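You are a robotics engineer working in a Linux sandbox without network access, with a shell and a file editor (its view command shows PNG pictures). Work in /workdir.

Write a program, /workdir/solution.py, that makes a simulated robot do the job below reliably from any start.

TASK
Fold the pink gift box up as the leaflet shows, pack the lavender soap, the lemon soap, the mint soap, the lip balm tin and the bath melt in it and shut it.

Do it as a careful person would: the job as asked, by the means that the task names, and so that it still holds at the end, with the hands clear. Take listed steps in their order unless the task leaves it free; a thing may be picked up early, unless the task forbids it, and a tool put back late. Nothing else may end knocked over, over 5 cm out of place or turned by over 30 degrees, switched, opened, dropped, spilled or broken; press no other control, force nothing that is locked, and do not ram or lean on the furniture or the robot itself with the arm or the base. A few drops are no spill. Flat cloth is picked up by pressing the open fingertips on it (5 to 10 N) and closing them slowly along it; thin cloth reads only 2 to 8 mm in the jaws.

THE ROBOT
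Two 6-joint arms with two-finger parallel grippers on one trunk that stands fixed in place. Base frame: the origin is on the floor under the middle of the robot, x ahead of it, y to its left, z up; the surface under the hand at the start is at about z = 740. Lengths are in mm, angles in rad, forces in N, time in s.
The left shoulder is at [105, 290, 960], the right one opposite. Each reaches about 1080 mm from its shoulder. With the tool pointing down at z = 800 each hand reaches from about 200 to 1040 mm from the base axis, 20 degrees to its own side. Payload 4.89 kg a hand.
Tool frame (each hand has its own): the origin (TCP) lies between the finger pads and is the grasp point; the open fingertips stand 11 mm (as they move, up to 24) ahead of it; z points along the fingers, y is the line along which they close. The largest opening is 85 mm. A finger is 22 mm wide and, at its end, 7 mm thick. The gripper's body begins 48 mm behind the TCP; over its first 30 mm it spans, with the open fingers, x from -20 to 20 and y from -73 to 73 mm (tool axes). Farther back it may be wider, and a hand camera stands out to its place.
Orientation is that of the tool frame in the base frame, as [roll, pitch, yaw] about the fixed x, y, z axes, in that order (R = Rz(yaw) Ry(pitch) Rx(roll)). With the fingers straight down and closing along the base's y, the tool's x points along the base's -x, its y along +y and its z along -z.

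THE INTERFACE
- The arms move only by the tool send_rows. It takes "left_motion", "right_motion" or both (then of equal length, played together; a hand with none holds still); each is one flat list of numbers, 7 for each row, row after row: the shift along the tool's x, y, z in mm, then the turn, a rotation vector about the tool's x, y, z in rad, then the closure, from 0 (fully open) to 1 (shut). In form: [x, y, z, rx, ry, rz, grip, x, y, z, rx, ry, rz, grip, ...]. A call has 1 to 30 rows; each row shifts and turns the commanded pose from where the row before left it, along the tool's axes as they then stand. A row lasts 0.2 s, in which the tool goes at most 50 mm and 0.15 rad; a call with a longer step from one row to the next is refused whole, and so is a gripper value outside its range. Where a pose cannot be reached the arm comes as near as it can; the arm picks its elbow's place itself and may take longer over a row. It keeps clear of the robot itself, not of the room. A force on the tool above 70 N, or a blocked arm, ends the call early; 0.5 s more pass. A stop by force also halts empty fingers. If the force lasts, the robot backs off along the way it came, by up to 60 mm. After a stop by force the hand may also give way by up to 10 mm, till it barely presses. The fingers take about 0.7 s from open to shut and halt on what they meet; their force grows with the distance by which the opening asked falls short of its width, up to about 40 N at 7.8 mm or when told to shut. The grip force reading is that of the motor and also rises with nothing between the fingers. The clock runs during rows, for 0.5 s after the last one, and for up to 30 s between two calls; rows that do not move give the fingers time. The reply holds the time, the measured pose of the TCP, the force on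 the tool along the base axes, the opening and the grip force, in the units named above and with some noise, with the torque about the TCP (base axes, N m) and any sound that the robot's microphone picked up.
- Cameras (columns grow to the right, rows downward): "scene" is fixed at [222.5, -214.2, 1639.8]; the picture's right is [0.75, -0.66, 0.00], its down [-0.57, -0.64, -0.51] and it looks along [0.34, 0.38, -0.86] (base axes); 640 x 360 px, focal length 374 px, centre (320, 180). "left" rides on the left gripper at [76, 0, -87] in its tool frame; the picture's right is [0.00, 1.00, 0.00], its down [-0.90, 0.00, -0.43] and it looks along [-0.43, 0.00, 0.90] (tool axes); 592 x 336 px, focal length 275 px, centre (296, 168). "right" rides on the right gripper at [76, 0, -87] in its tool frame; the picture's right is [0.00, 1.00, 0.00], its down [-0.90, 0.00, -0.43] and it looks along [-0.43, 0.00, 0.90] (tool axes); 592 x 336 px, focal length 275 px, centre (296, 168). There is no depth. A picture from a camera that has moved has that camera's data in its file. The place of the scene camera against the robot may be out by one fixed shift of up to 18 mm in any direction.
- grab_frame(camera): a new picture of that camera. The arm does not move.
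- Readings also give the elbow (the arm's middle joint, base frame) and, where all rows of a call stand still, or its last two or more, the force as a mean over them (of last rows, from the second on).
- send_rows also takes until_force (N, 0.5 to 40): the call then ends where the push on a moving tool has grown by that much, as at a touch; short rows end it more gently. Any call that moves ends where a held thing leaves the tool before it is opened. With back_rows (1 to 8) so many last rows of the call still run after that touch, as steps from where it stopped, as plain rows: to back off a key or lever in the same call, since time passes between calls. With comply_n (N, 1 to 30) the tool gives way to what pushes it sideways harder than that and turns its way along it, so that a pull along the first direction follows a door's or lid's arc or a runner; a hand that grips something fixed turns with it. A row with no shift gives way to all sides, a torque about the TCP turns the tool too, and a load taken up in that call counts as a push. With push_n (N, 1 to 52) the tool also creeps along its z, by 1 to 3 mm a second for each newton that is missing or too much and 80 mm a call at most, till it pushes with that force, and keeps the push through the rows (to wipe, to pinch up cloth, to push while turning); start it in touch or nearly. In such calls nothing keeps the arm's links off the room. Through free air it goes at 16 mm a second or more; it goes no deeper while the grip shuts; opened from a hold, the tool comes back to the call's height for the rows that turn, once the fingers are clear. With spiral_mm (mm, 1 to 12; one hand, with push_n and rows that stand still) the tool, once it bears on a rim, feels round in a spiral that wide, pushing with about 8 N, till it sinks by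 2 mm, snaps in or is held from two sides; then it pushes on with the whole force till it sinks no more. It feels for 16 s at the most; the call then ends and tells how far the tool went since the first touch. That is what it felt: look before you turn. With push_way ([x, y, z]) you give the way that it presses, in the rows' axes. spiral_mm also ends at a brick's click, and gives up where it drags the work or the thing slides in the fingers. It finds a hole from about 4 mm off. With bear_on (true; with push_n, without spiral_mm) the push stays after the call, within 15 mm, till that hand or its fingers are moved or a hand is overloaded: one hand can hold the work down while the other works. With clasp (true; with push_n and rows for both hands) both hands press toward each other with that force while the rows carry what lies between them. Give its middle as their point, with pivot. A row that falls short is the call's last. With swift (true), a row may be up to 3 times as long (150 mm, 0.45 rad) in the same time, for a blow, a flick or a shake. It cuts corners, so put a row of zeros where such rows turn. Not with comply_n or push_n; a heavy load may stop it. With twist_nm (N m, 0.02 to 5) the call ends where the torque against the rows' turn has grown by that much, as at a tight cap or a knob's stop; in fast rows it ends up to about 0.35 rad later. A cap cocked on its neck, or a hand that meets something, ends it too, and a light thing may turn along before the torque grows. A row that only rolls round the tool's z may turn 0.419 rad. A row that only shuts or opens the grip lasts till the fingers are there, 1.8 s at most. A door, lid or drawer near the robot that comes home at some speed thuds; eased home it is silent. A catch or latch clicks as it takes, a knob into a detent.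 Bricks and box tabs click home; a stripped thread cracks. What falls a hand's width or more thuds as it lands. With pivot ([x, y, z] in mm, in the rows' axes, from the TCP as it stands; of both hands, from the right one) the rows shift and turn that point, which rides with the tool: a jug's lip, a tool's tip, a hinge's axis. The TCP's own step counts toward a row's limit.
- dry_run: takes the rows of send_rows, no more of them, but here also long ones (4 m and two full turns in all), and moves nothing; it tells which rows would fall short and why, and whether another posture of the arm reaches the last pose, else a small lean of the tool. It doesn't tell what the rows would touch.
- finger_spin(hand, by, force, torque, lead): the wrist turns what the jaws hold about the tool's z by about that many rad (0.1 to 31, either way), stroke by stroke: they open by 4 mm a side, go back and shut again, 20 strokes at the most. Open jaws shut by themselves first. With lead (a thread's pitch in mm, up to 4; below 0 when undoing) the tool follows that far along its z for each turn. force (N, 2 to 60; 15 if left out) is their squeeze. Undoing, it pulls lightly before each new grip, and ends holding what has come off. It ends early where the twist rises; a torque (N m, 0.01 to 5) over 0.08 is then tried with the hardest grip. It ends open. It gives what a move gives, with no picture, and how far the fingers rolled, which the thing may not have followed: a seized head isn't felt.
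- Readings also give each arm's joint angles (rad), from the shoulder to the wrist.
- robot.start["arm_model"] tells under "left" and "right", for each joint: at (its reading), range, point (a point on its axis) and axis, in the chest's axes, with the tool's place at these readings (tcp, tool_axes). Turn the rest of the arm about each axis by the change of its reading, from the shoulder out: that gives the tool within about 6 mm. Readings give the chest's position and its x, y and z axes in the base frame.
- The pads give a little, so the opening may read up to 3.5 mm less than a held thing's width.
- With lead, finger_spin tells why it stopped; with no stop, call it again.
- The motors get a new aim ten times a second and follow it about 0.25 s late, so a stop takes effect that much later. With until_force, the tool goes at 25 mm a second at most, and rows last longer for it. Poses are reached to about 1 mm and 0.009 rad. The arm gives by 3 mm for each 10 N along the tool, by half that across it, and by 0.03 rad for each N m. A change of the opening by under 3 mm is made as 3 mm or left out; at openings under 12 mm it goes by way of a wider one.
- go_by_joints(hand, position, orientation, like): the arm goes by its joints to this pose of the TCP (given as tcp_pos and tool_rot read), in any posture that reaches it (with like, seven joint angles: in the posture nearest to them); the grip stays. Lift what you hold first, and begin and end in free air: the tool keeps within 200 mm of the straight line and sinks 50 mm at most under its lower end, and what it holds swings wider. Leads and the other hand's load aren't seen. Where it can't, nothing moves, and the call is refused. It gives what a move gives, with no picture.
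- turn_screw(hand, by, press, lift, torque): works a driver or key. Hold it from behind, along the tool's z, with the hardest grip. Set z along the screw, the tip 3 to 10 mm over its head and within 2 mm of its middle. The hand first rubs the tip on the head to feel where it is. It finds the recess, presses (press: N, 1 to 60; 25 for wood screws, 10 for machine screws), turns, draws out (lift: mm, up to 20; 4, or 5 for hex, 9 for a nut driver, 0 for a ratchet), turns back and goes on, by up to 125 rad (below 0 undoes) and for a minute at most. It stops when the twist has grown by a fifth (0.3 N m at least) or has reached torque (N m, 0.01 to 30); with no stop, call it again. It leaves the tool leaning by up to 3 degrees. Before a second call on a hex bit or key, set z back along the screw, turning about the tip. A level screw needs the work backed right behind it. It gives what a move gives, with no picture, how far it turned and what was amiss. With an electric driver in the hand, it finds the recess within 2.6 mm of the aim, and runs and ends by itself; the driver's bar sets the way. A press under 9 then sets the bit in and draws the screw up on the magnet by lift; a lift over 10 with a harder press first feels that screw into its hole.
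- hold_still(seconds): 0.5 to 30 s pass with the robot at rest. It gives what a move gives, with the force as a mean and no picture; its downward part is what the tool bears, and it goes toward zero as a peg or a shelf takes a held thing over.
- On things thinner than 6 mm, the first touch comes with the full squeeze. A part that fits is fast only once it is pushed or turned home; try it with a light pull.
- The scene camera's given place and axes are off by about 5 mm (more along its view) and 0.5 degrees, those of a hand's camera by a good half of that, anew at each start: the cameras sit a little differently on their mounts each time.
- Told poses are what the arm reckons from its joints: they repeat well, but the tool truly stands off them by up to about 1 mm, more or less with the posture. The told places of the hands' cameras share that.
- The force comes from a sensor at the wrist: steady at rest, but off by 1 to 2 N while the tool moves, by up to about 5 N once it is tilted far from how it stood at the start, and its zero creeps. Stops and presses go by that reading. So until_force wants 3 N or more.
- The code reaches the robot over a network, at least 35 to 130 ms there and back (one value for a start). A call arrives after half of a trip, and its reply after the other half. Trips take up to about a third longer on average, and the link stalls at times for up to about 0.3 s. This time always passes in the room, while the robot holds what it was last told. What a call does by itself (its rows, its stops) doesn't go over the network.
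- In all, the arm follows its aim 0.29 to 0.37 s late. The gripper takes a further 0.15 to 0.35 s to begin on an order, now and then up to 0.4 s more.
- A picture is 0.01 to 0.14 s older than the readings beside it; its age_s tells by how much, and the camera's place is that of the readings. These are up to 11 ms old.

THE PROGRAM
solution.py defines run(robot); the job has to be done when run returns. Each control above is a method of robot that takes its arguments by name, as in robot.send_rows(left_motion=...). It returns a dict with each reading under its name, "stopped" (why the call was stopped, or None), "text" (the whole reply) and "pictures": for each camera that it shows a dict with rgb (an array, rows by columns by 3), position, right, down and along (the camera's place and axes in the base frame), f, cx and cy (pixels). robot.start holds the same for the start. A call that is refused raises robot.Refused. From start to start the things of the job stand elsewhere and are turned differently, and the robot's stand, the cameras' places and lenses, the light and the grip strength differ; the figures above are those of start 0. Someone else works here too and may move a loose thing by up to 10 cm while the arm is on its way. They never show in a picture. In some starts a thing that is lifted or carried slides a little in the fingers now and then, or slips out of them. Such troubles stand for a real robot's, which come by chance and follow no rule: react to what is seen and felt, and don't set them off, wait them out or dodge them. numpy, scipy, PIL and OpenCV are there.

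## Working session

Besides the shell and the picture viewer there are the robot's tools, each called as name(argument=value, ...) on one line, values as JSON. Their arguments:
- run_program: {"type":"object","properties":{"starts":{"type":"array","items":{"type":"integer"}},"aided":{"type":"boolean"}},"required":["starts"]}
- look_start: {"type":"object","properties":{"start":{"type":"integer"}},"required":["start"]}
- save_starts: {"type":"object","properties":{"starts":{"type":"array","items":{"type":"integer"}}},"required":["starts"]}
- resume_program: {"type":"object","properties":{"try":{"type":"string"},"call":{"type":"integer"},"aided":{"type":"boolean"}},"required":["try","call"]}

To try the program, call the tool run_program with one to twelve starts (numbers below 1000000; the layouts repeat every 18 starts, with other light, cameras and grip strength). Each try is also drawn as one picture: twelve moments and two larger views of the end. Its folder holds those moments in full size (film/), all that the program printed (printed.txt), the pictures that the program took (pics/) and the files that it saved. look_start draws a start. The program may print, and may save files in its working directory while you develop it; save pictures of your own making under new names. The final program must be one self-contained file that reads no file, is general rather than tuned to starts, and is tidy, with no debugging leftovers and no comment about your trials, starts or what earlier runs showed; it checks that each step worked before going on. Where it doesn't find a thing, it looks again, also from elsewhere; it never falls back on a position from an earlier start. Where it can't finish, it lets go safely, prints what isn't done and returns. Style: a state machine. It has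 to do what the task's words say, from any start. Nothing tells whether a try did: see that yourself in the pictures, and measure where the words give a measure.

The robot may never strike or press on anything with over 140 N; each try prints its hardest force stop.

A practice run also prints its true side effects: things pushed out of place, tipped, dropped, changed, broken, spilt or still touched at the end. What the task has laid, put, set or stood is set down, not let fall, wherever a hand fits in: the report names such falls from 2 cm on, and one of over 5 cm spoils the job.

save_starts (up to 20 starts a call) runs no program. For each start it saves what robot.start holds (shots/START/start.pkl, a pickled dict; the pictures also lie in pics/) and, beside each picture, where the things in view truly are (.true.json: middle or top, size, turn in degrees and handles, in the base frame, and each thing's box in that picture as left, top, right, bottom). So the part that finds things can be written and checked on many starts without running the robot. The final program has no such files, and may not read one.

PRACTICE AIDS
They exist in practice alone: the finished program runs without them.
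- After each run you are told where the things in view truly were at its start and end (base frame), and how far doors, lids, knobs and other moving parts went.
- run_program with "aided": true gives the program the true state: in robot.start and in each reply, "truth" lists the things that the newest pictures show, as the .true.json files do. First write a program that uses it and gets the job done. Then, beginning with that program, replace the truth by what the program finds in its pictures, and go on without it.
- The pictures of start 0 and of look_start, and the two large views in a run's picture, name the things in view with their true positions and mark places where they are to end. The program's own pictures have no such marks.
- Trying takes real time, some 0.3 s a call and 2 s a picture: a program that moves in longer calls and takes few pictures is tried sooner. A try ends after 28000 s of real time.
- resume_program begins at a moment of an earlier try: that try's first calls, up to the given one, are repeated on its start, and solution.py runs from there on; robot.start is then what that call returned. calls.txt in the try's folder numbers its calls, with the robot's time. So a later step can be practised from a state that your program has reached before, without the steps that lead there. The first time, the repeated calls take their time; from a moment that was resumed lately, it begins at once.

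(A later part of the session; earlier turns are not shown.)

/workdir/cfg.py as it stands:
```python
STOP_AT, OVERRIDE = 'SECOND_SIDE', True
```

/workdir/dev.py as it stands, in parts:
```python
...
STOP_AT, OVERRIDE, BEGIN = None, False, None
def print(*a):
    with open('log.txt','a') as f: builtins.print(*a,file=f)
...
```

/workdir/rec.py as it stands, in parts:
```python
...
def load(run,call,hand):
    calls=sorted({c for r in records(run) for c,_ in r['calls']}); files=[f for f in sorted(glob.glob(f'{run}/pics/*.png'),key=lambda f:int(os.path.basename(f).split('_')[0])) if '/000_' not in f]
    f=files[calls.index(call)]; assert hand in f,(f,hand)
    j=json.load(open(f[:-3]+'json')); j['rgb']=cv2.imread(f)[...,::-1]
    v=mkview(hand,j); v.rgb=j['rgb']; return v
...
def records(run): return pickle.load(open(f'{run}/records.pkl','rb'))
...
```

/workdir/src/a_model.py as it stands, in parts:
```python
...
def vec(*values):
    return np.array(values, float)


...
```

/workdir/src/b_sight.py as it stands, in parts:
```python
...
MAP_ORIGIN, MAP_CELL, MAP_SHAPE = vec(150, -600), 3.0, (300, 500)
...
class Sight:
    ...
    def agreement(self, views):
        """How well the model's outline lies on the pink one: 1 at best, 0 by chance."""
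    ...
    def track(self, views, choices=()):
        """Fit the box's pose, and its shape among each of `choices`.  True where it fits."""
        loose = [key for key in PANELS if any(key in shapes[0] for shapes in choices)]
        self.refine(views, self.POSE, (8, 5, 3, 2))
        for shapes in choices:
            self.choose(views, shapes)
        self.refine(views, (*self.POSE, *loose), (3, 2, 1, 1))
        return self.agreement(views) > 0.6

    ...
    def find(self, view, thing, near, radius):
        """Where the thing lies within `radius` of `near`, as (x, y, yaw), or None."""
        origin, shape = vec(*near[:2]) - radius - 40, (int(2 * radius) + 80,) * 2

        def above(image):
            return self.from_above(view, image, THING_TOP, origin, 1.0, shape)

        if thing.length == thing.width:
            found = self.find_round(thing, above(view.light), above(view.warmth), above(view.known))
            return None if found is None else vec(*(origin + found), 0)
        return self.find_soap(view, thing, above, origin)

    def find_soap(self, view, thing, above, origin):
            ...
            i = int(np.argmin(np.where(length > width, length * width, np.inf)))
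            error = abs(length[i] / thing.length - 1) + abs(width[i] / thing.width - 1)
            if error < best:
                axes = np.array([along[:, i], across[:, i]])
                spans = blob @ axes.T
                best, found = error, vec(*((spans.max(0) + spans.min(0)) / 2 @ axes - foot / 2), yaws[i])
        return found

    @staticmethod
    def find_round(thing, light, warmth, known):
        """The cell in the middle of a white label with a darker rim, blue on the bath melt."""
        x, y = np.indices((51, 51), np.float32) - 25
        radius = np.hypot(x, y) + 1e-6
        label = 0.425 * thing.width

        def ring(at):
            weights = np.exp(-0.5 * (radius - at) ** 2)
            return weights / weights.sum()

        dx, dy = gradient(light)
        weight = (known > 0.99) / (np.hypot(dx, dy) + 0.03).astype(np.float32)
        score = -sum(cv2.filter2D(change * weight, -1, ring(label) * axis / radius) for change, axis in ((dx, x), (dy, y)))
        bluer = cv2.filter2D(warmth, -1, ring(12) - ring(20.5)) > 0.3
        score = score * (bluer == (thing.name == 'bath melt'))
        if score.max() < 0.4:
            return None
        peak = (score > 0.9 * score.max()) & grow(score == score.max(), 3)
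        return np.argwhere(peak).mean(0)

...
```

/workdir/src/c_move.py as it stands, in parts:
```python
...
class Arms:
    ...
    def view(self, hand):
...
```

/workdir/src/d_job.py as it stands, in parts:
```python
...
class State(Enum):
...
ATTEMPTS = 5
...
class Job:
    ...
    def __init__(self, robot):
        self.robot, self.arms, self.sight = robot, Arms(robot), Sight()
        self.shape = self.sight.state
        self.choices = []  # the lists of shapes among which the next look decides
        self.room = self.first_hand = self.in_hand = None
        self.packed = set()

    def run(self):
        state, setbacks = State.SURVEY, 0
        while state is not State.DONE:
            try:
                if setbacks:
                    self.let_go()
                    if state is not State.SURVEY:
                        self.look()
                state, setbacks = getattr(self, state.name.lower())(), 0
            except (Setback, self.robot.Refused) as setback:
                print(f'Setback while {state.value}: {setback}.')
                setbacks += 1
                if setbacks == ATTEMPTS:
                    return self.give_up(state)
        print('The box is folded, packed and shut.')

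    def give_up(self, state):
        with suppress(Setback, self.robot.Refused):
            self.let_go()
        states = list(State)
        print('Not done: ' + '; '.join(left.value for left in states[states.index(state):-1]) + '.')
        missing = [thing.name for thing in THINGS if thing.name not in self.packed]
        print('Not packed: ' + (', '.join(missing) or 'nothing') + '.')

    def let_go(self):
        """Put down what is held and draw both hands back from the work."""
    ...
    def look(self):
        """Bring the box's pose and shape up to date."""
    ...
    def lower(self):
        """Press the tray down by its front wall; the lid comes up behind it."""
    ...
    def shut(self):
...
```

```bash
cd /workdir && sed -n 341,662p src/d_job.py
```

```text
            return (vec(s * HALF_WIDTH, t * EAR_CREASE, 9) + 42 * way
                    + (CARD / 2 + gap + 11 * abs(face[0]) + 12 * abs(face[1])) * face)

        self.way(hand).to(behind(-52, 4) + 61 * UP, 90 - 90 * s, UPRIGHT, 0).go()
        require(not self.way(hand).to(behind(-52, 4)).go(until_force=20), 'the finger came down on the card')
        self.way(hand).through(map(behind, np.linspace(-30, 165, 12))).wait(0.6).go()
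        self.way(hand).through(map(behind, (135, 105, 68))).up_to(65).go()

    def pinch_side(self, hand, v, lean=UPRIGHT):
        grip = vec(SIGN[hand] * HALF_WIDTH, v, 26)
        self.way(hand).to(grip + 65 * UP, 270, lean, 30).to(grip + 35 * UP).go()
        require(not self.way(hand).to(grip).go(until_force=15), 'the fingers came down on the side wall')
        self.way(hand).grip(0).wait().go()
        return grip

    # The states that fold the box.

    def survey(self):
        first_views = [self.arms.view(hand) for hand in HANDS]
        views = self.search_for_box()
        seen_at = self.sight.frame().origin
        views += self.look()
        require(np.linalg.norm(self.sight.frame().origin - seen_at) < 15, 'the blank has been moved')
        require(self.sight.calibrate(views), 'the pictures of the blank do not agree')
        self.room = self.sight.room(first_views + views)
        return State.FIRST_SIDE

    def first_side(self):
        hand, along = choose_first_side(self.arms, self.room, self.sight.frame())
        begun = [side for side in HANDS if self.shape[f'{side} side'] > LIFTED]
        self.first_hand = begun[0] if begun else hand
        self.raise_side(self.first_hand, along if self.first_hand == hand else 0)
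        return State.PLACE

    def place(self):
        hand, pose = self.first_hand, vec(*(self.shape[key] for key in Sight.POSE))
        ground_plan = np.vstack([along_edges(corners) for corners, _, is_face in fold_up(self.shape) if is_face])
        steps = choose_slide(self.arms, self.room, pose, ground_plan)
        if steps:
            self.park(OTHER[hand])
            grip = self.pinch_side(hand, 0)
            path = self.way(hand, frame=TABLE)
            for x, y, yaw in steps:
                path.to(Frame(x, y, yaw).outward(grip), 270 + yaw)
            self.shape.update(zip(Sight.POSE, steps[-1]))
            path.wait().go(carrying=True)
            self.way(hand).grip(30).up_to(90).go()
            self.look()
            require(np.linalg.norm(self.sight.frame().origin[:2] - steps[-1][:2]) < 20, 'the blank did not come along')
        return State.SECOND_SIDE

    def second_side(self):
        self.raise_side(OTHER[self.first_hand])
        return State.EARS

    def ears(self):
        def unfolded(hand):
            return [end for end in ('front', 'back') if self.shape[f'{hand} {end} ear'] < 65]

        for hand in HANDS:
            ends = unfolded(hand)
            if ends:
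                self.expect(*(angles_of(f'{hand} {end} ear', EAR_SPLAY, 0, 40, 86) for end in ends))
                self.hold(OTHER[hand], -SIGN[hand] * 25, 0, 90 + 90 * SIGN[hand])
                for end in ends:
                    self.fold_ear(hand, end)
                self.look()
                require(not unfolded(hand), f'a {hand} ear is not folded in')
        return State.FRONT_WALL

    def front_wall(self):
        if self.shape['front wall'] < 25:
            lifted = self.shape['inner wall'] >= LIFTED
            self.expect(FRONT_SHAPES)
            self.way('right', TOE).to((40, -170, 130), 270, UPRIGHT, 0).to((0, -186, 80)).go()
            self.hold('left', 0, 20, self.toward_lid())
            if not lifted:
                self.pry('right', vec(0, -128, 0), 270, 49, 25, top=68, ramp=16)
            path = self.way('right', TOE).to((0, -185, 6))
            path.to((0, -180, 6), lean=(0, -25), step=8).through([(0, -165, 8), (0, -152, 18)], step=8).go()
            self.way('right', TOE).through(front_point(angle, 10, 40, 20) for angle in range(20, 81, 10)).wait().go()
            self.way('right', TOE).through([front_point(55, 10, 40, 20), (0, -150, 60), (0, -180, 70)]).go()
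            self.look()
        require(self.shape['front wall'] >= 25, 'the front wall has not come up')
        return State.TUCK

    def tuck(self):
        if self.shape['front wall'] < 80:
            self.expect(TUCK_SHAPES)
            self.way('right').to((30, -200, 130), 360, (0, -10), 60).go()
            self.hold('left', 0, 50, self.toward_lid(), force=32)
            self.roll_inner_wall(u=30)
            self.press_tabs_home()
            self.look()
        require(self.shape['front wall'] >= 80, "the inner wall's tabs have not taken")
        return State.BACK_WALL

    def roll_inner_wall(self, u):
        """The right hand's inner finger rolls the inner wall over, then both fingers close on the wall."""
        def inner_fingertip(opening):
            return 0, -opening / 2, 24 - opening / 12

        path = self.way('right', inner_fingertip(60)).to((u, -200, 70)).to((u, -160, 62))
        path.through((front_point(*shape) + (u, 0, 0) for shape in (
            (45, 5, 30, 30, 8), (65, 10, 35, 32, 8), (88, 15, 40, 34, 6), (88, 20, 55, 34, 3), (88, 25, 70, 34))), step=7)
        path.wait().go()
        path = self.way('right', inner_fingertip(44)).to((u, -39, 50), opening=44, step=5).wait(0.4)
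        path.to((u, -40, 36), step=5).wait().go()
        for opening, height in ((33, 26), (22, 18), (13, 20)):
            path = self.way('right', (0, 0, 23))
            path.to((u, opening / 2 - 78.5, height), lean=UPRIGHT, opening=opening, step=4).wait(0.4).go()
        self.way('left', HEEL).up_to(90).to((-45, -20, 90), 180, (-35, 0)).to((-45, -72, 75)).go()
        self.way('right', (0, 0, 23)).to((u, -73.3, 22), opening=8).wait(0.8).go()

    def press_tabs_home(self):
        """The left hand presses on the wall's ridge until the tabs click."""
        self.arms.clicks = 0
        self.way('left', HEEL).to((-45, -72, 58), step=6).go()
        for height in range(50, 33, -4):
            self.way('left', HEEL).to((-45, -72, height), step=2).go()
            if self.arms.clicks or self.force('left')[2] > 48:
                break
        if not self.arms.clicks:
            self.way('right').grip(0).wait().go()
        self.way('right').grip(21).go()
        self.way('left', HEEL).up_to(75).to((-100, -20, 100)).go()
        self.way('right').up_to(90).go()

    def back_wall(self):
        """With the lid held down, tip the whole tray over the back wall's crease."""
        if self.shape['back wall'] < 25:
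            self.expect(TIPPED_SHAPES)
            self.hold('right', 40, 190, 0, lean=35, above=120)
            grip = self.pinch_side('left', -10, (0, -10))

            def swing(angles):
                path = self.way('left')
                for angle in angles:
                    path.to(tipped(grip, angle), lean=(0, angle * 8 / 9 - 10))
                return path

            swing(range(10, 51, 10)).wait().go(carrying=True)
            swing(range(60, 91, 10)).wait(4.6).go(carrying=True)
            swing((80, 70, 60, 52)).grip(30).go()
            self.way('left').to(tipped(grip + 45 * UP, 52)).go()
            self.look()
        require(self.shape['back wall'] >= 25, 'the back wall has sprung back flat')
        return State.LID_PARTS

    def lid_parts(self):
        for name, hand in (('left wing', 'left'), ('flap', 'left'), ('right wing', 'right')):
            angle, rest = self.shape[name], FOLDS[name].rest
            if angle < rest:
                self.expect(angles_of(name, 0, 18, 35, 50, 80, 63 if name == 'flap' else 97),
                            shapes(('tipped',), (0,), (1,)))
                if hand == 'left':
                    self.hold('right', 40, 190, 0, lean=35, above=120)
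                else:
                    self.hold('left', -25, 195, 180, above=120)
                self.fold(hand, name, angle)
                self.look()
                require(self.shape[name] >= rest, f'the {name} does not stand')
        return State.LOWER

    def lower(self):
        """Press the tray down by its front wall; the lid comes up behind it."""
        if self.shape['tipped']:
            self.expect(shapes(('tipped',), (1,), (0,)))
            ridge, angle = vec(-45, -73, 52), self.shape['back wall'] + 10
            path = self.way('left', HEEL).to((-45, -10, 200), 180, (-35, 0), 0)
            path.through(tipped(ridge, a) for a in (*np.arange(angle, 8, -4.5), 6, 3, 1.5, 0))
            path.to(ridge - 2 * UP).wait().go()
            self.way('left', HEEL).to(ridge + 20 * UP, step=10).go()
            self.look()
        require(not self.shape['tipped'], 'the box still rests on its lid')
        return State.PACK

    # Packing.

    def pack(self):
        """Pack the next thing."""
        self.park('left')
        if not self.packed:
            self.check_contents()
        for thing in THINGS:
            if thing.name not in self.packed:
                self.pick(thing, *self.locate(thing))
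                self.put(thing)
                self.check_contents()
                require(thing.name in self.packed, f'the {thing.name} is not in its place')
                return State.PACK
        self.look()
        return State.SHUT

    def check_contents(self):
        path = self.way('right').up_to(130).to((0, 5, 150), 270, UPRIGHT).to(opening=FULL_OPENING)
        view, = self.views_from(path)
        require(self.sight.track([view]), 'the box has been moved')
        places = {thing: self.sight.frame().outward((*thing.place, 0)) for thing in THINGS}
        self.packed = {thing.name for thing in THINGS if self.sight.find(view, thing, places[thing], 14) is not None}

    def locate(self, thing):
        """Find the thing and come to stand over it.  Returns its place and the hand's heading there."""
        for outlook in THING_OUTLOOKS:
            path = self.way('right', frame=TABLE).up_to(150).to((*outlook, 260), 180, UPRIGHT, FULL_OPENING)
            view, = self.views_from(path)
            spot = self.sight.find(view, thing, vec(*outlook) + (60, 0), 320)
            for height, radius in ((150, 110), (80, 40)):
                if spot is not None:
                    spin = self.grip_spin(view, thing, spot)
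                    view, = self.views_from(self.way('right', frame=TABLE).to((*spot[:2], height), spin))
                    spot = self.sight.find(view, thing, spot, radius)
            if spot is not None:
                return spot[:2], self.grip_spin(view, thing, spot)
        raise Setback(f'the {thing.name} is nowhere to be seen')

    def grip_spin(self, view, thing, spot):
        """The heading at which to take the thing, with the least turn on the way to the box."""
        spin = spot[2] if thing.length > thing.width else self.sight.free_heading(view, thing, spot)
        least = np.clip(thing.spin + self.sight.frame().yaw - 90, 130, 170)
        return (spin - least) % 180 + least

    def pick(self, thing, spot, spin):
        path = self.way('right', GRIP_POINT, TABLE).to((*spot, 70), spin, UPRIGHT, thing.width + 11)
        path.wait(0.4).to((*spot, 35)).go()
        self.way('right', GRIP_POINT, TABLE).to((*spot, GRIP_HEIGHT)).go(until_force=10)
        require(self.where('right', GRIP_POINT)[2] < GRIP_HEIGHT + 6, f'the fingers came down on the {thing.name}')
        self.way('right').grip(thing.width - 5).go()
        self.in_hand = thing, spot, spin
        self.check_grip(thing)

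    def check_grip(self, thing):
        if abs(self.arms.width('right') - thing.width) > 3.5 or self.arms.reading['right_finger_force'] < 8:
            self.in_hand = None
            raise Setback(f'the {thing.name} is not in the fingers')

    def put(self, thing):
        """Carry the thing low over the table, lift it over the wall only, and set it down."""
        place = vec(*thing.place, 0)
        path = self.way('right', GRIP_POINT)
        start = path.end()
        if start[0] > 170:
            path.up_to(OVER_THINGS).to((165, np.clip(start[1], -60, 20), OVER_THINGS), thing.spin, step=35)
        path.up_to(OVER_WALLS if start[1] < 100 or start[0] > 170 else 200)
        path.to(place + OVER_WALLS * UP, thing.spin, step=35).go(carrying=True)
        self.check_grip(thing)
        self.set_down(thing, self.way('right', GRIP_POINT).to(place + (GRIP_HEIGHT - 1.5) * UP))

    def set_down(self, thing, way):
        way.go(until_force=6, carrying=True)
        require(self.where('right', GRIP_POINT)[2] < GRIP_HEIGHT + 12, f'something is in the way of the {thing.name}')
        self.in_hand = None
        path = self.way('right', GRIP_POINT).grip(thing.width + 5)
        path.up_to(30).up_to(OVER_WALLS).go()

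    def put_back(self):
        """Set the thing in the right hand down where it was taken from."""
        thing, spot, spin = self.in_hand
        self.check_grip(thing)
        self.way('right', GRIP_POINT, TABLE).up_to(OVER_WALLS).to((*spot, OVER_WALLS), spin).go(carrying=True)
        self.set_down(thing, self.way('right', GRIP_POINT, TABLE).to((*spot, GRIP_HEIGHT - 1)))

    # Shutting.

    def shut(self):
        if self.shape['lid'] < 85:
            back_wall = min(self.shape['back wall'], 60)
            self.expect(LID_SHAPES)
            self.bring_lid_over(back_wall)
            self.guide_flap_in()
            self.look()
        require(self.shape['lid'] >= 85, 'the lid has not stayed shut')
        return State.DONE

    def bring_lid_over(self, back_wall):
        """The right hand steadies the box; the left hand's front finger swings the lid half shut."""
        knuckle, fingertip = (0, -61, -11), (0, -49.5, 11)
        _, v, z = lid_point(back_wall, 0, LID_LENGTH)
        left = self.way('left', knuckle).to((-150, v + 25, 230), 180, (0, 10), FULL_OPENING)
        left.to((0, v + 25, max(z + 50, 200))).to((0, v + 15, z))
        right = self.way('right', HEEL).to((0, -130, 100), 270, (0, -35), 0).to((0, -100, 68)).to((0, -74, 58))
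        self.arms.play(left, right)
        self.way('right', HEEL).to((0, -74, 48), step=2).wait().go()
        left = self.way('left', knuckle)
        for share in np.linspace(0, 1, 8):
            left.to(lid_point(back_wall + share * (88 - back_wall), 3, LID_LENGTH), lean=(0, 10 + 25 * share))
        left.wait().go()
        left = self.way('left', fingertip)
        for lid, along in ((14, 116), (22, 108), (30, 100), (38, 94), (46, 91)):
            left.to(lid_point(89, lid, along), lean=(0, 39))
        left.wait().go()
        self.way('right', HEEL).to((0, -74, 58)).to((0, -115, 66)).to((0, -115, 69), lean=(0, -20)).go()

    def guide_flap_in(self):
        """The left hand straddles back wall and lid and rocks the lid down; the right steers the flap."""
        rear_fingertip, behind_wall = (0, 42.5, 11), (0, 80, 35)

        def rock(path, *angles, step=45):
            for lid in angles:
                lean = np.degrees(np.arccos((3.5 * cos(lid) - 14.5 * sin(lid) - 1.5) / FULL_OPENING)) - lid
                path.to(behind_wall, lean=(0, lean), step=step)
            return path.wait()

        def left():
            return self.way('left', rear_fingertip)

        def right():
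            return self.way('right', TOE)

        rock(left().through([(0, 87, 45), (0, 84, 38)], step=6), 60, 64, step=6).go()
        right().through([(0, -88, 76), (0, -75, 71)], step=4).wait().go()
        right().to((0, -62, 68), step=3).wait().go()
        self.arms.play(rock(left(), 66, 68, 70), right().through([(0, -61.5, 65), (0, -61, 62), (0, -61, 60)]))
        self.arms.play(rock(left(), 72, 74, 76, 78), right().through((0, v, 60) for v in (-61, -62, -63, -64.5)))
        right().to((0, -80, 64)).to((0, -130, 110)).go()
        for angles in ((81, 84, 87), (89, 91), (92.5,)):
            rock(left(), *angles).go()
        left().to((0, 84, 40)).to((0, 90, 90)).go()


def run(robot):
    Job(robot).run()
```

```bash
cd /workdir && cat dev.py rec.py build.sh cfg.py; ls runs | tail -15; ls runs/026_start0 runs/026_start0/pics; cat runs/026_start0/calls.txt | cut -c1-150 | head -40
```

```text
# ======== development hooks
import builtins, os, pickle, sys, time, traceback
STOP_AT, OVERRIDE, BEGIN = None, False, None
def print(*a):
    with open('log.txt','a') as f: builtins.print(*a,file=f)
def _f(v,n=1): return '('+' '.join('%.*f'%(n,x) for x in v)+')'
NAMES={'flap':'lid flap','left wing':'left lid wing','right wing':'right lid wing'}
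def true_state(truth):
    T={t['name'].replace('pink gift box ',''):t for t in truth}
    if 'pink gift box' not in T: return None,T
    b=T['pink gift box']; S={k:T[NAMES.get(k,k)]['now'] for k in PANELS if NAMES.get(k,k) in T}
    S['tipped']=float(b['tilt']>12)
    L={'back wall':(0,76.5),'lid':(0,124.5),'lid flap':(0,267.4),'left lid wing':(-87,195.9),'right lid wing':(87,195.9)} if S['tipped'] else {'back wall':(0,76.5),'front wall':(0,-76.5),'left side':(-91.5,0),'right side':(91.5,0)}
    if not S['tipped'] and abs(S.get('back wall',9))<1: L.update({'lid flap':(0,267.4),'left lid wing':(-87,195.9),'right lid wing':(87,195.9)})
    P=[(complex(*l),complex(*T[k]['pivot'][:2])) for k,l in L.items() if k in T]
    if not S['tipped']: P.append((0j,complex(*b['centre'][:2])))
    if len(P)>2:
        l,w=np.array(P).T; r=((w-w.mean())*np.conj(l-l.mean())).sum(); r/=abs(r); o=w.mean()-r*l.mean()
        S.update(x=o.real,y=o.imag,yaw=float(np.degrees(np.angle(r))))
    else: S.update(x=b['centre'][0],y=b['centre'][1],yaw=b['yaw'])
    return S,T
def short(k): return ''.join(w[0] for w in k.split())+('d' if k=='lid' else '')
class Proxy:
    def __init__(s,r): s.r=r; s.start=r.start; s.Refused=r.Refused; s.n=0; s.truth=r.start.get('truth',[]); s.seen={}; s.t=0; s.last=r.start
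    def call(s,f,**k):
        r=f(**k); s.n+=1; s.truth=r.get('truth',s.truth); s.t=r.get('time_s',s.t); return r
    def grab_frame(s,**k): return s.call(s.r.grab_frame,**k)
    def send_rows(s,**k):
        r=s.call(s.r.send_rows,**k); f=sys._getframe(1)
        while f.f_back and not isinstance(f.f_locals.get('self'),Job): f=f.f_back
        S,T=true_state(s.truth); fr=Frame(S['x'],S['y'],S['yaw']) if S else JOB.sight.frame(); o=[]
        for h in HANDS:
            if h+'_motion' in k:
                p=vec(*r[h+'_tcp_pos'])-TABLE_Z*UP+Rotation.from_euler('xyz',r[h+'_tool_rot']).as_matrix()@TIP
                o+=[h[0],_f(fr.inward(p)),'F'+_f(vec(*r[h+'_ft_force'])@fr.axes,0),'w%.0f/%.0f'%(r[h+'_width'],r[h+'_finger_force'])]
        for key,v in (S or {}).items():
            if abs(v-s.seen.get(key,0))>(.9 if key in('x','y','yaw','tipped') else 2.5): s.seen[key]=v; o.append('%s=%.0f'%(short(key) if key!='yaw' else 'yaw',v))
        o+=[l[:110] for l in r['text'].split('\n') if l.startswith(('heard','stopped'))]
        print('#%d %.0fs %s'%(s.n,s.t,f.f_code.co_name),*o); return r
RECORDS=[]
def record(kind,views,**k):
    RECORDS.append(dict(kind=kind,calls=[(v.call,v.hand) for v in views],truth=PROXY.truth,**k)); pickle.dump(RECORDS,open('records.pkl','wb'))
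_view=Arms.view
def _v(s,hand):
    v=_view(s,hand); v.call=PROXY.n; return v
Arms.view=_v
def compare(tag,s,views,ok,before,choices,t0):
    record(tag,views,before=before,after=dict(s.state),choices=choices)
    S,T=true_state(PROXY.truth); a=s.agreement(views); head='  %s #%d ok=%d a=%.2f cpu %.1f'%(tag.upper(),PROXY.n,ok,a,time.process_time()-t0)
    if not S: print(head,_f([s.state[k] for k in Sight.POSE]),*['%s=%.0f'%(short(k),s.state[k]) for c in choices for k in c[0]]); return ok
    e=Frame(S['x'],S['y'],S['yaw']).inward((s.state['x'],s.state['y'],0)); dy=(s.state['yaw']-S['yaw']+180)%360-180
    bad=[k for k in S if k not in Sight.POSE and abs(S[k]-s.state[k])>(5 if k!='tipped' else .5)]
    over=OVERRIDE and tag=='track' and (not ok or np.hypot(*e[:2])>(3.5 if s.state['left',0] else 12) or abs(dy)>1.5 or any(k=='tipped' or abs(S[k]-s.state[k])>14 for k in bad))
    print(head,'err',_f([e[0],e[1],dy]),*['%s=%.0f/%.0f'%(short(k),s.state[k],S[k]) for k in bad],'OVERRIDE' if over else '')
    if over: s.state.update(S); return True
    return ok or (OVERRIDE and tag=='calibrate')
_track,_cal,_find,_room=Sight.track,Sight.calibrate,Sight.find,Sight.room
def _t(s,views,choices=()):
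    b=dict(s.state); t0=time.process_time(); return compare('track',s,views,_track(s,views,choices),b,choices,t0)
def _c(s,views):
    b=dict(s.state); t0=time.process_time(); r=compare('calibrate',s,views,_cal(s,views),b,(),t0); print('  mounts',_f([s.state[k] for k in Sight.MOUNTS],2)); return r
def _fi(s,view,thing,near,radius):
    r=_find(s,view,thing,near,radius); t=true_state(PROXY.truth)[1].get(thing.name)
    record('find',[view],before=dict(s.state),thing=thing.name,near=near,radius=radius)
    there=t is not None and np.abs(vec(*t['centre'][:2])-near[:2]).max()<radius
    e=None if r is None or t is None else vec(*(r[:2]-t['centre'][:2]),(r[2]-t['yaw']+90)%180-90 if thing.length>thing.width else 0)
    over=OVERRIDE and t is not None and ((there and (r is None or np.abs(e).max()>(6 if radius<50 else 25))) or (not there and r is not None))
    if r is not None or there or radius>20: print('  FIND #%d %s r%d'%(PROXY.n,thing.name,radius),None if r is None else _f(r) if e is None else 'err'+_f(e),'OVERRIDE' if over else '')
    if over: return vec(*t['centre'][:2],t['yaw']) if there else None
    return r
def _r(s,views):
    r=_room(s,views); np.save('room.npy',r.astype(np.float16)); return r
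Sight.track,Sight.calibrate,Sight.find,Sight.room=_t,_c,_fi,_r
class Stop(Exception): pass
def wrap(state):
    f=getattr(Job,state.name.lower())
    def g(s):
        print('== %s after #%d'%(state.name,PROXY.n))
        pickle.dump(dict(shape=dict(s.shape),room=s.room,first_hand=s.first_hand,packed=s.packed,choices=s.choices),open('job_%03d.pkl'%PROXY.n,'wb'))
        if state.name==STOP_AT: raise Stop
        return f(s)
    setattr(Job,state.name.lower(),g)
for _s in list(State)[:-1]: wrap(_s)
def run(robot):
    global PROXY,JOB
    PROXY=Proxy(robot); JOB=Job(PROXY)
    try: JOB.run()
    except Stop: pass
    except Exception: print(traceback.format_exc()); builtins.print(traceback.format_exc().split('\n')[-2][:150])
import json,pickle,time,sys,glob,os
for f in 'a_model b_sight c_move d_job'.split(): exec(compile(open(f'src/{f}.py').read(),f'src/{f}.py','exec'))
_d=open('dev.py').read(); exec(_d[_d.index('def _f('):_d.index('class Proxy')])
def mkview(hand,j,w=85):
    C=np.array([j['right'],j['down'],j['along']]); Ct=np.array([[0,1,0],[-.902,0,-.431],[-.431,0,.902]]); axes=C.T@Ct; position=np.array(j['position'])-TABLE_Z*UP-axes@(76,0,-87)
    finger=np.array([(x,w/2+y,z) for x in(-13,13) for y,z in((-2,13),(10,13),(-2,-30),(22,-30))])
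    return View(hand,j,[position+(finger*(1,s,1))@axes.T for s in(-1,1)])
def load(run,call,hand):
    calls=sorted({c for r in records(run) for c,_ in r['calls']}); files=[f for f in sorted(glob.glob(f'{run}/pics/*.png'),key=lambda f:int(os.path.basename(f).split('_')[0])) if '/000_' not in f]
    f=files[calls.index(call)]; assert hand in f,(f,hand)
    j=json.load(open(f[:-3]+'json')); j['rgb']=cv2.imread(f)[...,::-1]
    v=mkview(hand,j); v.rgb=j['rgb']; return v
import functools
@functools.cache
def records(run): return pickle.load(open(f'{run}/records.pkl','rb'))
def overlay(S,v,state=None):
    st=state or S.state; m=(S.draw(v,st,fold_up(st))>.5).astype(np.uint8); im=v.rgb.copy()
    im[(m>0)&(cv2.erode(m,np.ones((3,3)))==0)]=(0,255,0); return im
def save(ims,cols,name='v/a.png',scale=1):
    ims=list(ims); ims+=[ims[0]*0]*(-len(ims)%cols); M=np.vstack([np.hstack(ims[i:i+cols]) for i in range(0,len(ims),cols)])
    if scale!=1: M=cv2.resize(M,None,fx=scale,fy=scale,interpolation=cv2.INTER_AREA if scale<1 else cv2.INTER_CUBIC)
    cv2.imwrite(name,M[...,::-1])
#!/bin/bash
# build.sh [extra files]: final source (+ dev hooks) -> solution.py
cat src/a_model.py src/b_sight.py src/c_move.py src/d_job.py "$@" > solution.py
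STOP_AT, OVERRIDE = 'SECOND_SIDE', True
023_start2
024_start2
025_start2
026_start0
026_start1
026_start11
026_start13
026_start16
026_start17
026_start3
026_start5
026_start6
026_start7
026_start8
026_start9
runs/026_start0:
calls.txt
film
film.png
job_000.pkl
job_006.pkl
job_020.pkl
job_029.pkl
log.txt
pics
printed.txt
records.pkl
room.npy
solution.py

runs/026_start0/pics:
000_left.json
000_left.png
000_right.json
000_right.png
000_scene.json
000_scene.png
002_left.json
002_left.png
003_right.json
003_right.png
006_left.json
006_left.png
007_right.json
007_right.png
025_left.json
025_left.png
026_right.json
026_right.png
038_left.json
038_left.png
039_right.json
039_right.png
1 2.3 s send_rows
2 2.5 s grab_frame
3 2.6 s grab_frame
4 9.8 s send_rows
5 9.9 s grab_frame
6 10.0 s grab_frame
7 14.8 s send_rows
8 18.4 s send_rows
9 19.4 s send_rows
10 21.4 s send_rows
11 22.8 s send_rows
12 24.8 s send_rows
13 29.3 s send_rows
14 31.1 s send_rows
15 37.9 s send_rows
16 39.6 s send_rows
17 41.7 s send_rows
18 45.8 s send_rows
19 45.9 s grab_frame
20 46.1 s grab_frame
21 51.0 s send_rows
22 55.8 s send_rows
23 57.9 s send_rows
24 60.3 s send_rows
25 65.7 s send_rows
26 68.0 s send_rows
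27 72.8 s send_rows
28 72.9 s grab_frame
29 73.0 s grab_frame
```

```bash
cd /workdir && python3 - <<'E'
import re
def sub(f,a,b,n=1):
    s=open(f).read(); assert s.count(a)>=1,(f,a); open(f,'w').write(s.replace(a,b) if n==0 else s.replace(a,b,n))
f='src/b_sight.py'
sub(f,"return self.agreement(views) > 0.6","return self.agreement(views) > 0.45")
sub(f,"""            found = self.find_round(thing, above(view.light), above(view.warmth), above(view.known))
            return None if found is None else vec(*(origin + found), 0)
        return self.find_soap(view, thing, above, origin)
""","""            found = self.find_round(view, thing, above, origin)
        else:
            found = self.find_soap(view, thing, above, origin)
        return found if found is not None and np.abs(found[:2] - near[:2]).max() < radius else None
""")
sub(f,"""    @staticmethod
    def find_round(thing, light, warmth, known):
        \"\"\"The cell in the middle of a white label with a darker rim, blue on the bath melt.\"\"\"
""","""    @staticmethod
    def find_round(view, thing, above, origin):
        \"\"\"A white label with a darker rim, which is blue on the bath melt.\"\"\"
        light, warmth, known = above(view.light), above(view.warmth), above(view.known)
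""")
sub(f,"return np.argwhere(peak).mean(0)","return vec(*(origin + np.argwhere(peak).mean(0)), 0)")
f='src/d_job.py'
sub(f,"""        self.packed = set()

    def run(self):
        state, setbacks = State.SURVEY, 0
        while state is not State.DONE:
            try:
                if setbacks:
                    self.let_go()
                    if state is not State.SURVEY:
                        self.look()
                state, setbacks = getattr(self, state.name.lower())(), 0
            except (Setback, self.robot.Refused) as setback:
                print(f'Setback while {state.value}: {setback}.')
                setbacks += 1
                if setbacks == ATTEMPTS:
                    return self.give_up(state)
        print('The box is folded, packed and shut.')

    def give_up(self, state):
""","""        self.packed = set()
        self.state = State.SURVEY

    def run(self):
        setbacks = 0
        while self.state is not State.DONE:
            try:
                if setbacks:
                    self.let_go()
                    if self.state is not State.SURVEY:
                        self.look()
                self.state, setbacks = getattr(self, self.state.name.lower())(), 0
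            except (Setback, self.robot.Refused) as setback:
                print(f'Setback while {self.state.value}: {setback}.')
                setbacks += 1
                if setbacks == ATTEMPTS:
                    return self.give_up()
        print('The box is folded, packed and shut.')

    def give_up(self):
""")
sub(f,"states[states.index(state):-1]","states[states.index(self.state):-1]")
f='dev.py'
sub(f,"    try: JOB.run()","""    if BEGIN:
        JOB.state=State[BEGIN['state']]; JOB.shape.update(BEGIN['shape']); JOB.first_hand=BEGIN['first_hand']; JOB.packed=BEGIN['packed']; JOB.choices=BEGIN['choices']; JOB.room=np.full(MAP_SHAPE,99.); PROXY.n=BEGIN['n']
    try: JOB.run()""")
sub(f,"pickle.dump(dict(shape=dict(s.shape),","pickle.dump(dict(state=state.name,n=PROXY.n,shape=dict(s.shape),")
f='rec.py'
sub(f,"calls=sorted({c for r in records(run) for c,_ in r['calls']}); files=","calls=[int(l.split()[0]) for l in open(f'{run}/calls.txt') if 'grab_frame' in l]; files=")
sub(f,"f=files[calls.index(call)];","f=files[calls.index(call)-len(calls)];")
E
cat > mkresume.py <<'E'
import pickle,sys
run,n,stop,over=sys.argv[1],int(sys.argv[2]),sys.argv[3],sys.argv[4]
J=pickle.load(open(f'runs/{run}/job_{n:03d}.pkl','rb')); del J['room']; J['shape']={k:float(v) for k,v in J['shape'].items()}
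open('cfg.py','w').write(f"STOP_AT, OVERRIDE = {stop!r}, {over}\nBEGIN = {J!r}\n"); print(J['state'])
E
sed -i 's/View(h,pic)/mkview(h,pic)/' fake.py
echo "STOP_AT, OVERRIDE = None, True" > cfg.py; ./build.sh dev.py cfg.py; python3 -c "import solution"; cat fake.py | head -60; cat runs/026_start0/log.txt | cut -c1-170
```

```text
import sys,json,pickle,glob
for f in 'a_model b_sight c_move d_job'.split(): exec(compile(open(f'src/{f}.py').read(),f'src/{f}.py','exec'))
def require(c,m): pass
def seg(a,b,r,n): return [(*(np.array(a)+(np.array(b)-np.array(a))*t),r) for t in np.linspace(0,1,n)]
def hand_spheres(w):
    S=[]
    for s in(-1,1):
        S+=seg((0,s*(w/2+5),12),(0,s*(w/2+18),-25),12,4)+seg((0,s*(w/2*.3+34),-35),(0,s*35,-75),22,3)
        S+=[(82,s*25,-92,22),(82,s*25,-108,20),(-38,s*15,-105,22)]
    S+=[(50,0,-105,22)]+seg((0,0,-75),(0,0,-142),40,3)
    return np.array(S,float)
class Fake:
    class Refused(Exception): pass
    def __init__(s,st):
        s.start=st; s.m=st['arm_model']; s.q={h:np.array(s.m[h]['at']) for h in HANDS}; s.t=0; s.n=0
        s.cmd={h:(np.array(st[h+'_tcp_pos']),Rotation.from_euler('xyz',st[h+'_tool_rot']).as_matrix()) for h in HANDS}; s.w={h:85 for h in HANDS}
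        s.tag=''; s.worst={}
    def fk(s,h,q):
        m=s.m[h]; R=np.eye(3); t=np.zeros(3); P=[];A=[]
        for i in range(7):
            p=R@m['point'][i]+t; a=R@m['axis'][i]; P.append(p); A.append(a)
            if i==2: continue
            Q=Rotation.from_rotvec(a/np.linalg.norm(a)*(q[i]-m['at'][i])).as_matrix(); R=Q@R; t=Q@(t-p)+p
        z=vec(0,0,960); return R@m['tcp']+t+z,R@np.array(m['tool_axes']).T,np.array(P)+z,np.array(A)
    def ik(s,h):
        q=s.q[h]; p,R=s.cmd[h]; rg=np.array(s.m[h]['range'])
        for _ in range(12):
            pp,RR,P,A=s.fk(h,q); e=np.r_[p-pp,200*Rotation.from_matrix(R@RR.T).as_rotvec()]
            if np.linalg.norm(e)<.3: break
            J=np.hstack([np.cross(A,pp-P),200*A]).T
            q=np.clip(q+J.T@np.linalg.solve(J@J.T+50*np.eye(6),e),rg[:,0],rg[:,1])
        s.q[h]=q; H=hand_spheres(s.w[h]); H[:,:3]=H[:,:3]@RR.T+pp
        W=seg(P[6]+RR[:,2]*0,P[6]-RR[:,2]*150,42,4)+seg(P[5]-(P[6]+-RR[:,2]*100-P[5])*.5,P[6]-RR[:,2]*100,42,4)+seg(P[4]+(P[4]-P[5])*.35,P[5],44,4)+seg(P[3],P[4],45,9)
        return np.linalg.norm(e),H,np.array(W),q
    def note(s,k,v):
        k=(s.tag,k)
        if k not in s.worst or v<s.worst[k][0]: s.worst[k]=(v,s.n,s.line)
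    def send_rows(s,left_motion=None,right_motion=None,**kw):
        M={h:np.reshape(m,(-1,7)) for h,m in zip(HANDS,(left_motion,right_motion)) if m}; n=len(next(iter(M.values()))); s.n+=1
        f=sys._getframe(1)
        while 'd_job' not in f.f_code.co_filename: f=f.f_back
        s.line='%s:%d'%(f.f_code.co_name,f.f_lineno)
        assert n<=30 and all(len(m)==n for m in M.values())
        for i in range(n):
            dt=.2
            for h,m in M.items():
                r=m[i]; assert np.linalg.norm(r[:3])<=50 and np.linalg.norm(r[3:6])<=.15 and 0<=r[6]<=1,(r,s.line)
                p,R=s.cmd[h]; s.cmd[h]=(p+R@r[:3],R@Rotation.from_rotvec(r[3:6]).as_matrix()); s.w[h]=85*(1-r[6])
                if 'until_force' in kw: dt=max(dt,np.linalg.norm(r[:3])/25)
            s.t+=dt
            if not any(np.abs(m[i,:6]).max()>1e-6 for m in M.values()): continue
            o={h:s.ik(h) for h in HANDS}
            for h in HANDS: s.note('ik_'+h[0],-o[h][0]); s.note('elbow_'+h[0],np.degrees(o[h][3][3]))
            d=lambda a,b:(np.linalg.norm(a[:,None,:3]-b[None,:,:3],axis=2)-a[:,None,3]-b[None,:,3]).min()
            s.note('gap',d(np.vstack(o['left'][1:3]),np.vstack(o['right'][1:3])))
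            for h in HANDS:
                s.note('self_'+h[0],d(o[h][1],o[h][2][8:]))
                B=np.vstack(o[h][1:3]); B=B[B[:,2]-B[:,3]<740+275]
                if s.leaf is not None and len(B):
                    k=abs(B[:,1]-s.leaf[1])<200+B[:,3]
== SURVEY after #0
#1 2s views_from l (-41.5 -43.0 330.2) F(1 0 0) w85/0 r (208.2 -393.8 330.4) F(1 1 -0) w85/0 x=579 y=308 yaw=-38
  TRACK #3 ok=1 a=0.67 cpu 0.4 err (-2.4 -2.2 0.7) 
#4 10s views_from l (-112.7 -1.1 220.3) F(0 -0 -0) w85/0 r (98.4 -65.0 220.3) F(0 -0 -0) w85/0
  TRACK #6 ok=1 a=0.68 cpu 0.4 err (0.2 -0.7 0.6) 
  CALIBRATE #6 ok=1 a=0.77 cpu 2.3 err (1.4 -1.7 -0.1) 
  mounts (9.40 1.10 -8.30 0.39 1.41 -0.29 8.60 -4.53 -5.85 0.76 0.73 -0.29)
== FIRST_SIDE after #6
#7 15s raise_side l (-168.9 -26.7 150.1) F(1 0 -0) w0/30
#8 18s hold r (16.7 -27.0 8.2) F(-3 -9 29) w0/30
#9 19s hold r (16.6 -27.0 8.2) F(-3 -3 37) w0/30
#10 21s fold l (-159.3 -26.2 80.3) F(0 -0 0) w0/31
#11 23s pry l (-157.0 -26.9 -0.3) F(0 -1 2) w0/30
#12 25s pry l (-150.5 -26.5 0.1) F(-12 0 4) w0/30
#13 29s pry l (-139.1 -26.3 31.5) F(-22 -0 13) w0/30 ls=41 x=582 y=306
#14 31s pry l (-162.6 -26.3 6.2) F(0 0 -0) w0/31 ls=17
#15 38s fold l (-70.6 -25.9 14.3) F(-3 -3 15) w0/30 ls=160 lfe=-74 lbe=-74
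#16 40s fold l (-70.6 -25.9 14.2) F(-3 -3 14) w0/30
#17 42s fold l (-131.7 -25.8 76.4) F(1 -0 -1) w0/31 ls=92 lfe=-40 lbe=-40
#18 46s views_from l (-111.1 0.5 220.0) F(1 -0 -0) w85/0 r (99.9 -64.9 220.4) F(0 -0 -1) w85/0 x=580
  TRACK #20 ok=1 a=0.76 cpu 0.6 err (1.6 -1.7 -0.3) 
== PLACE after #20
#21 51s park r (248.2 -575.9 251.1) F(-0 0 -0) w85/0
#22 56s pinch_side l (-90.1 -1.3 61.0) F(0 0 -0) w30/0
#23 58s pinch_side l (-90.9 -1.5 26.2) F(0 -0 0) w30/0
#24 60s pinch_side l (-91.8 -1.4 26.1) F(0 -0 0) w3/35
#25 66s place l (-91.6 -1.6 26.2) F(-0 -0 -0) w3/34 x=466 y=315 yaw=-100
#26 68s place l (-91.5 -2.1 90.2) F(0 0 -1) w30/0
#27 73s views_from l (-110.1 28.7 220.0) F(0 0 -0) w85/0 r (110.8 27.6 220.6) F(1 0 -1) w85/0
  TRACK #29 ok=1 a=0.74 cpu 0.7 err (0.9 -1.4 -0.5) 
== SECOND_SIDE after #29
```

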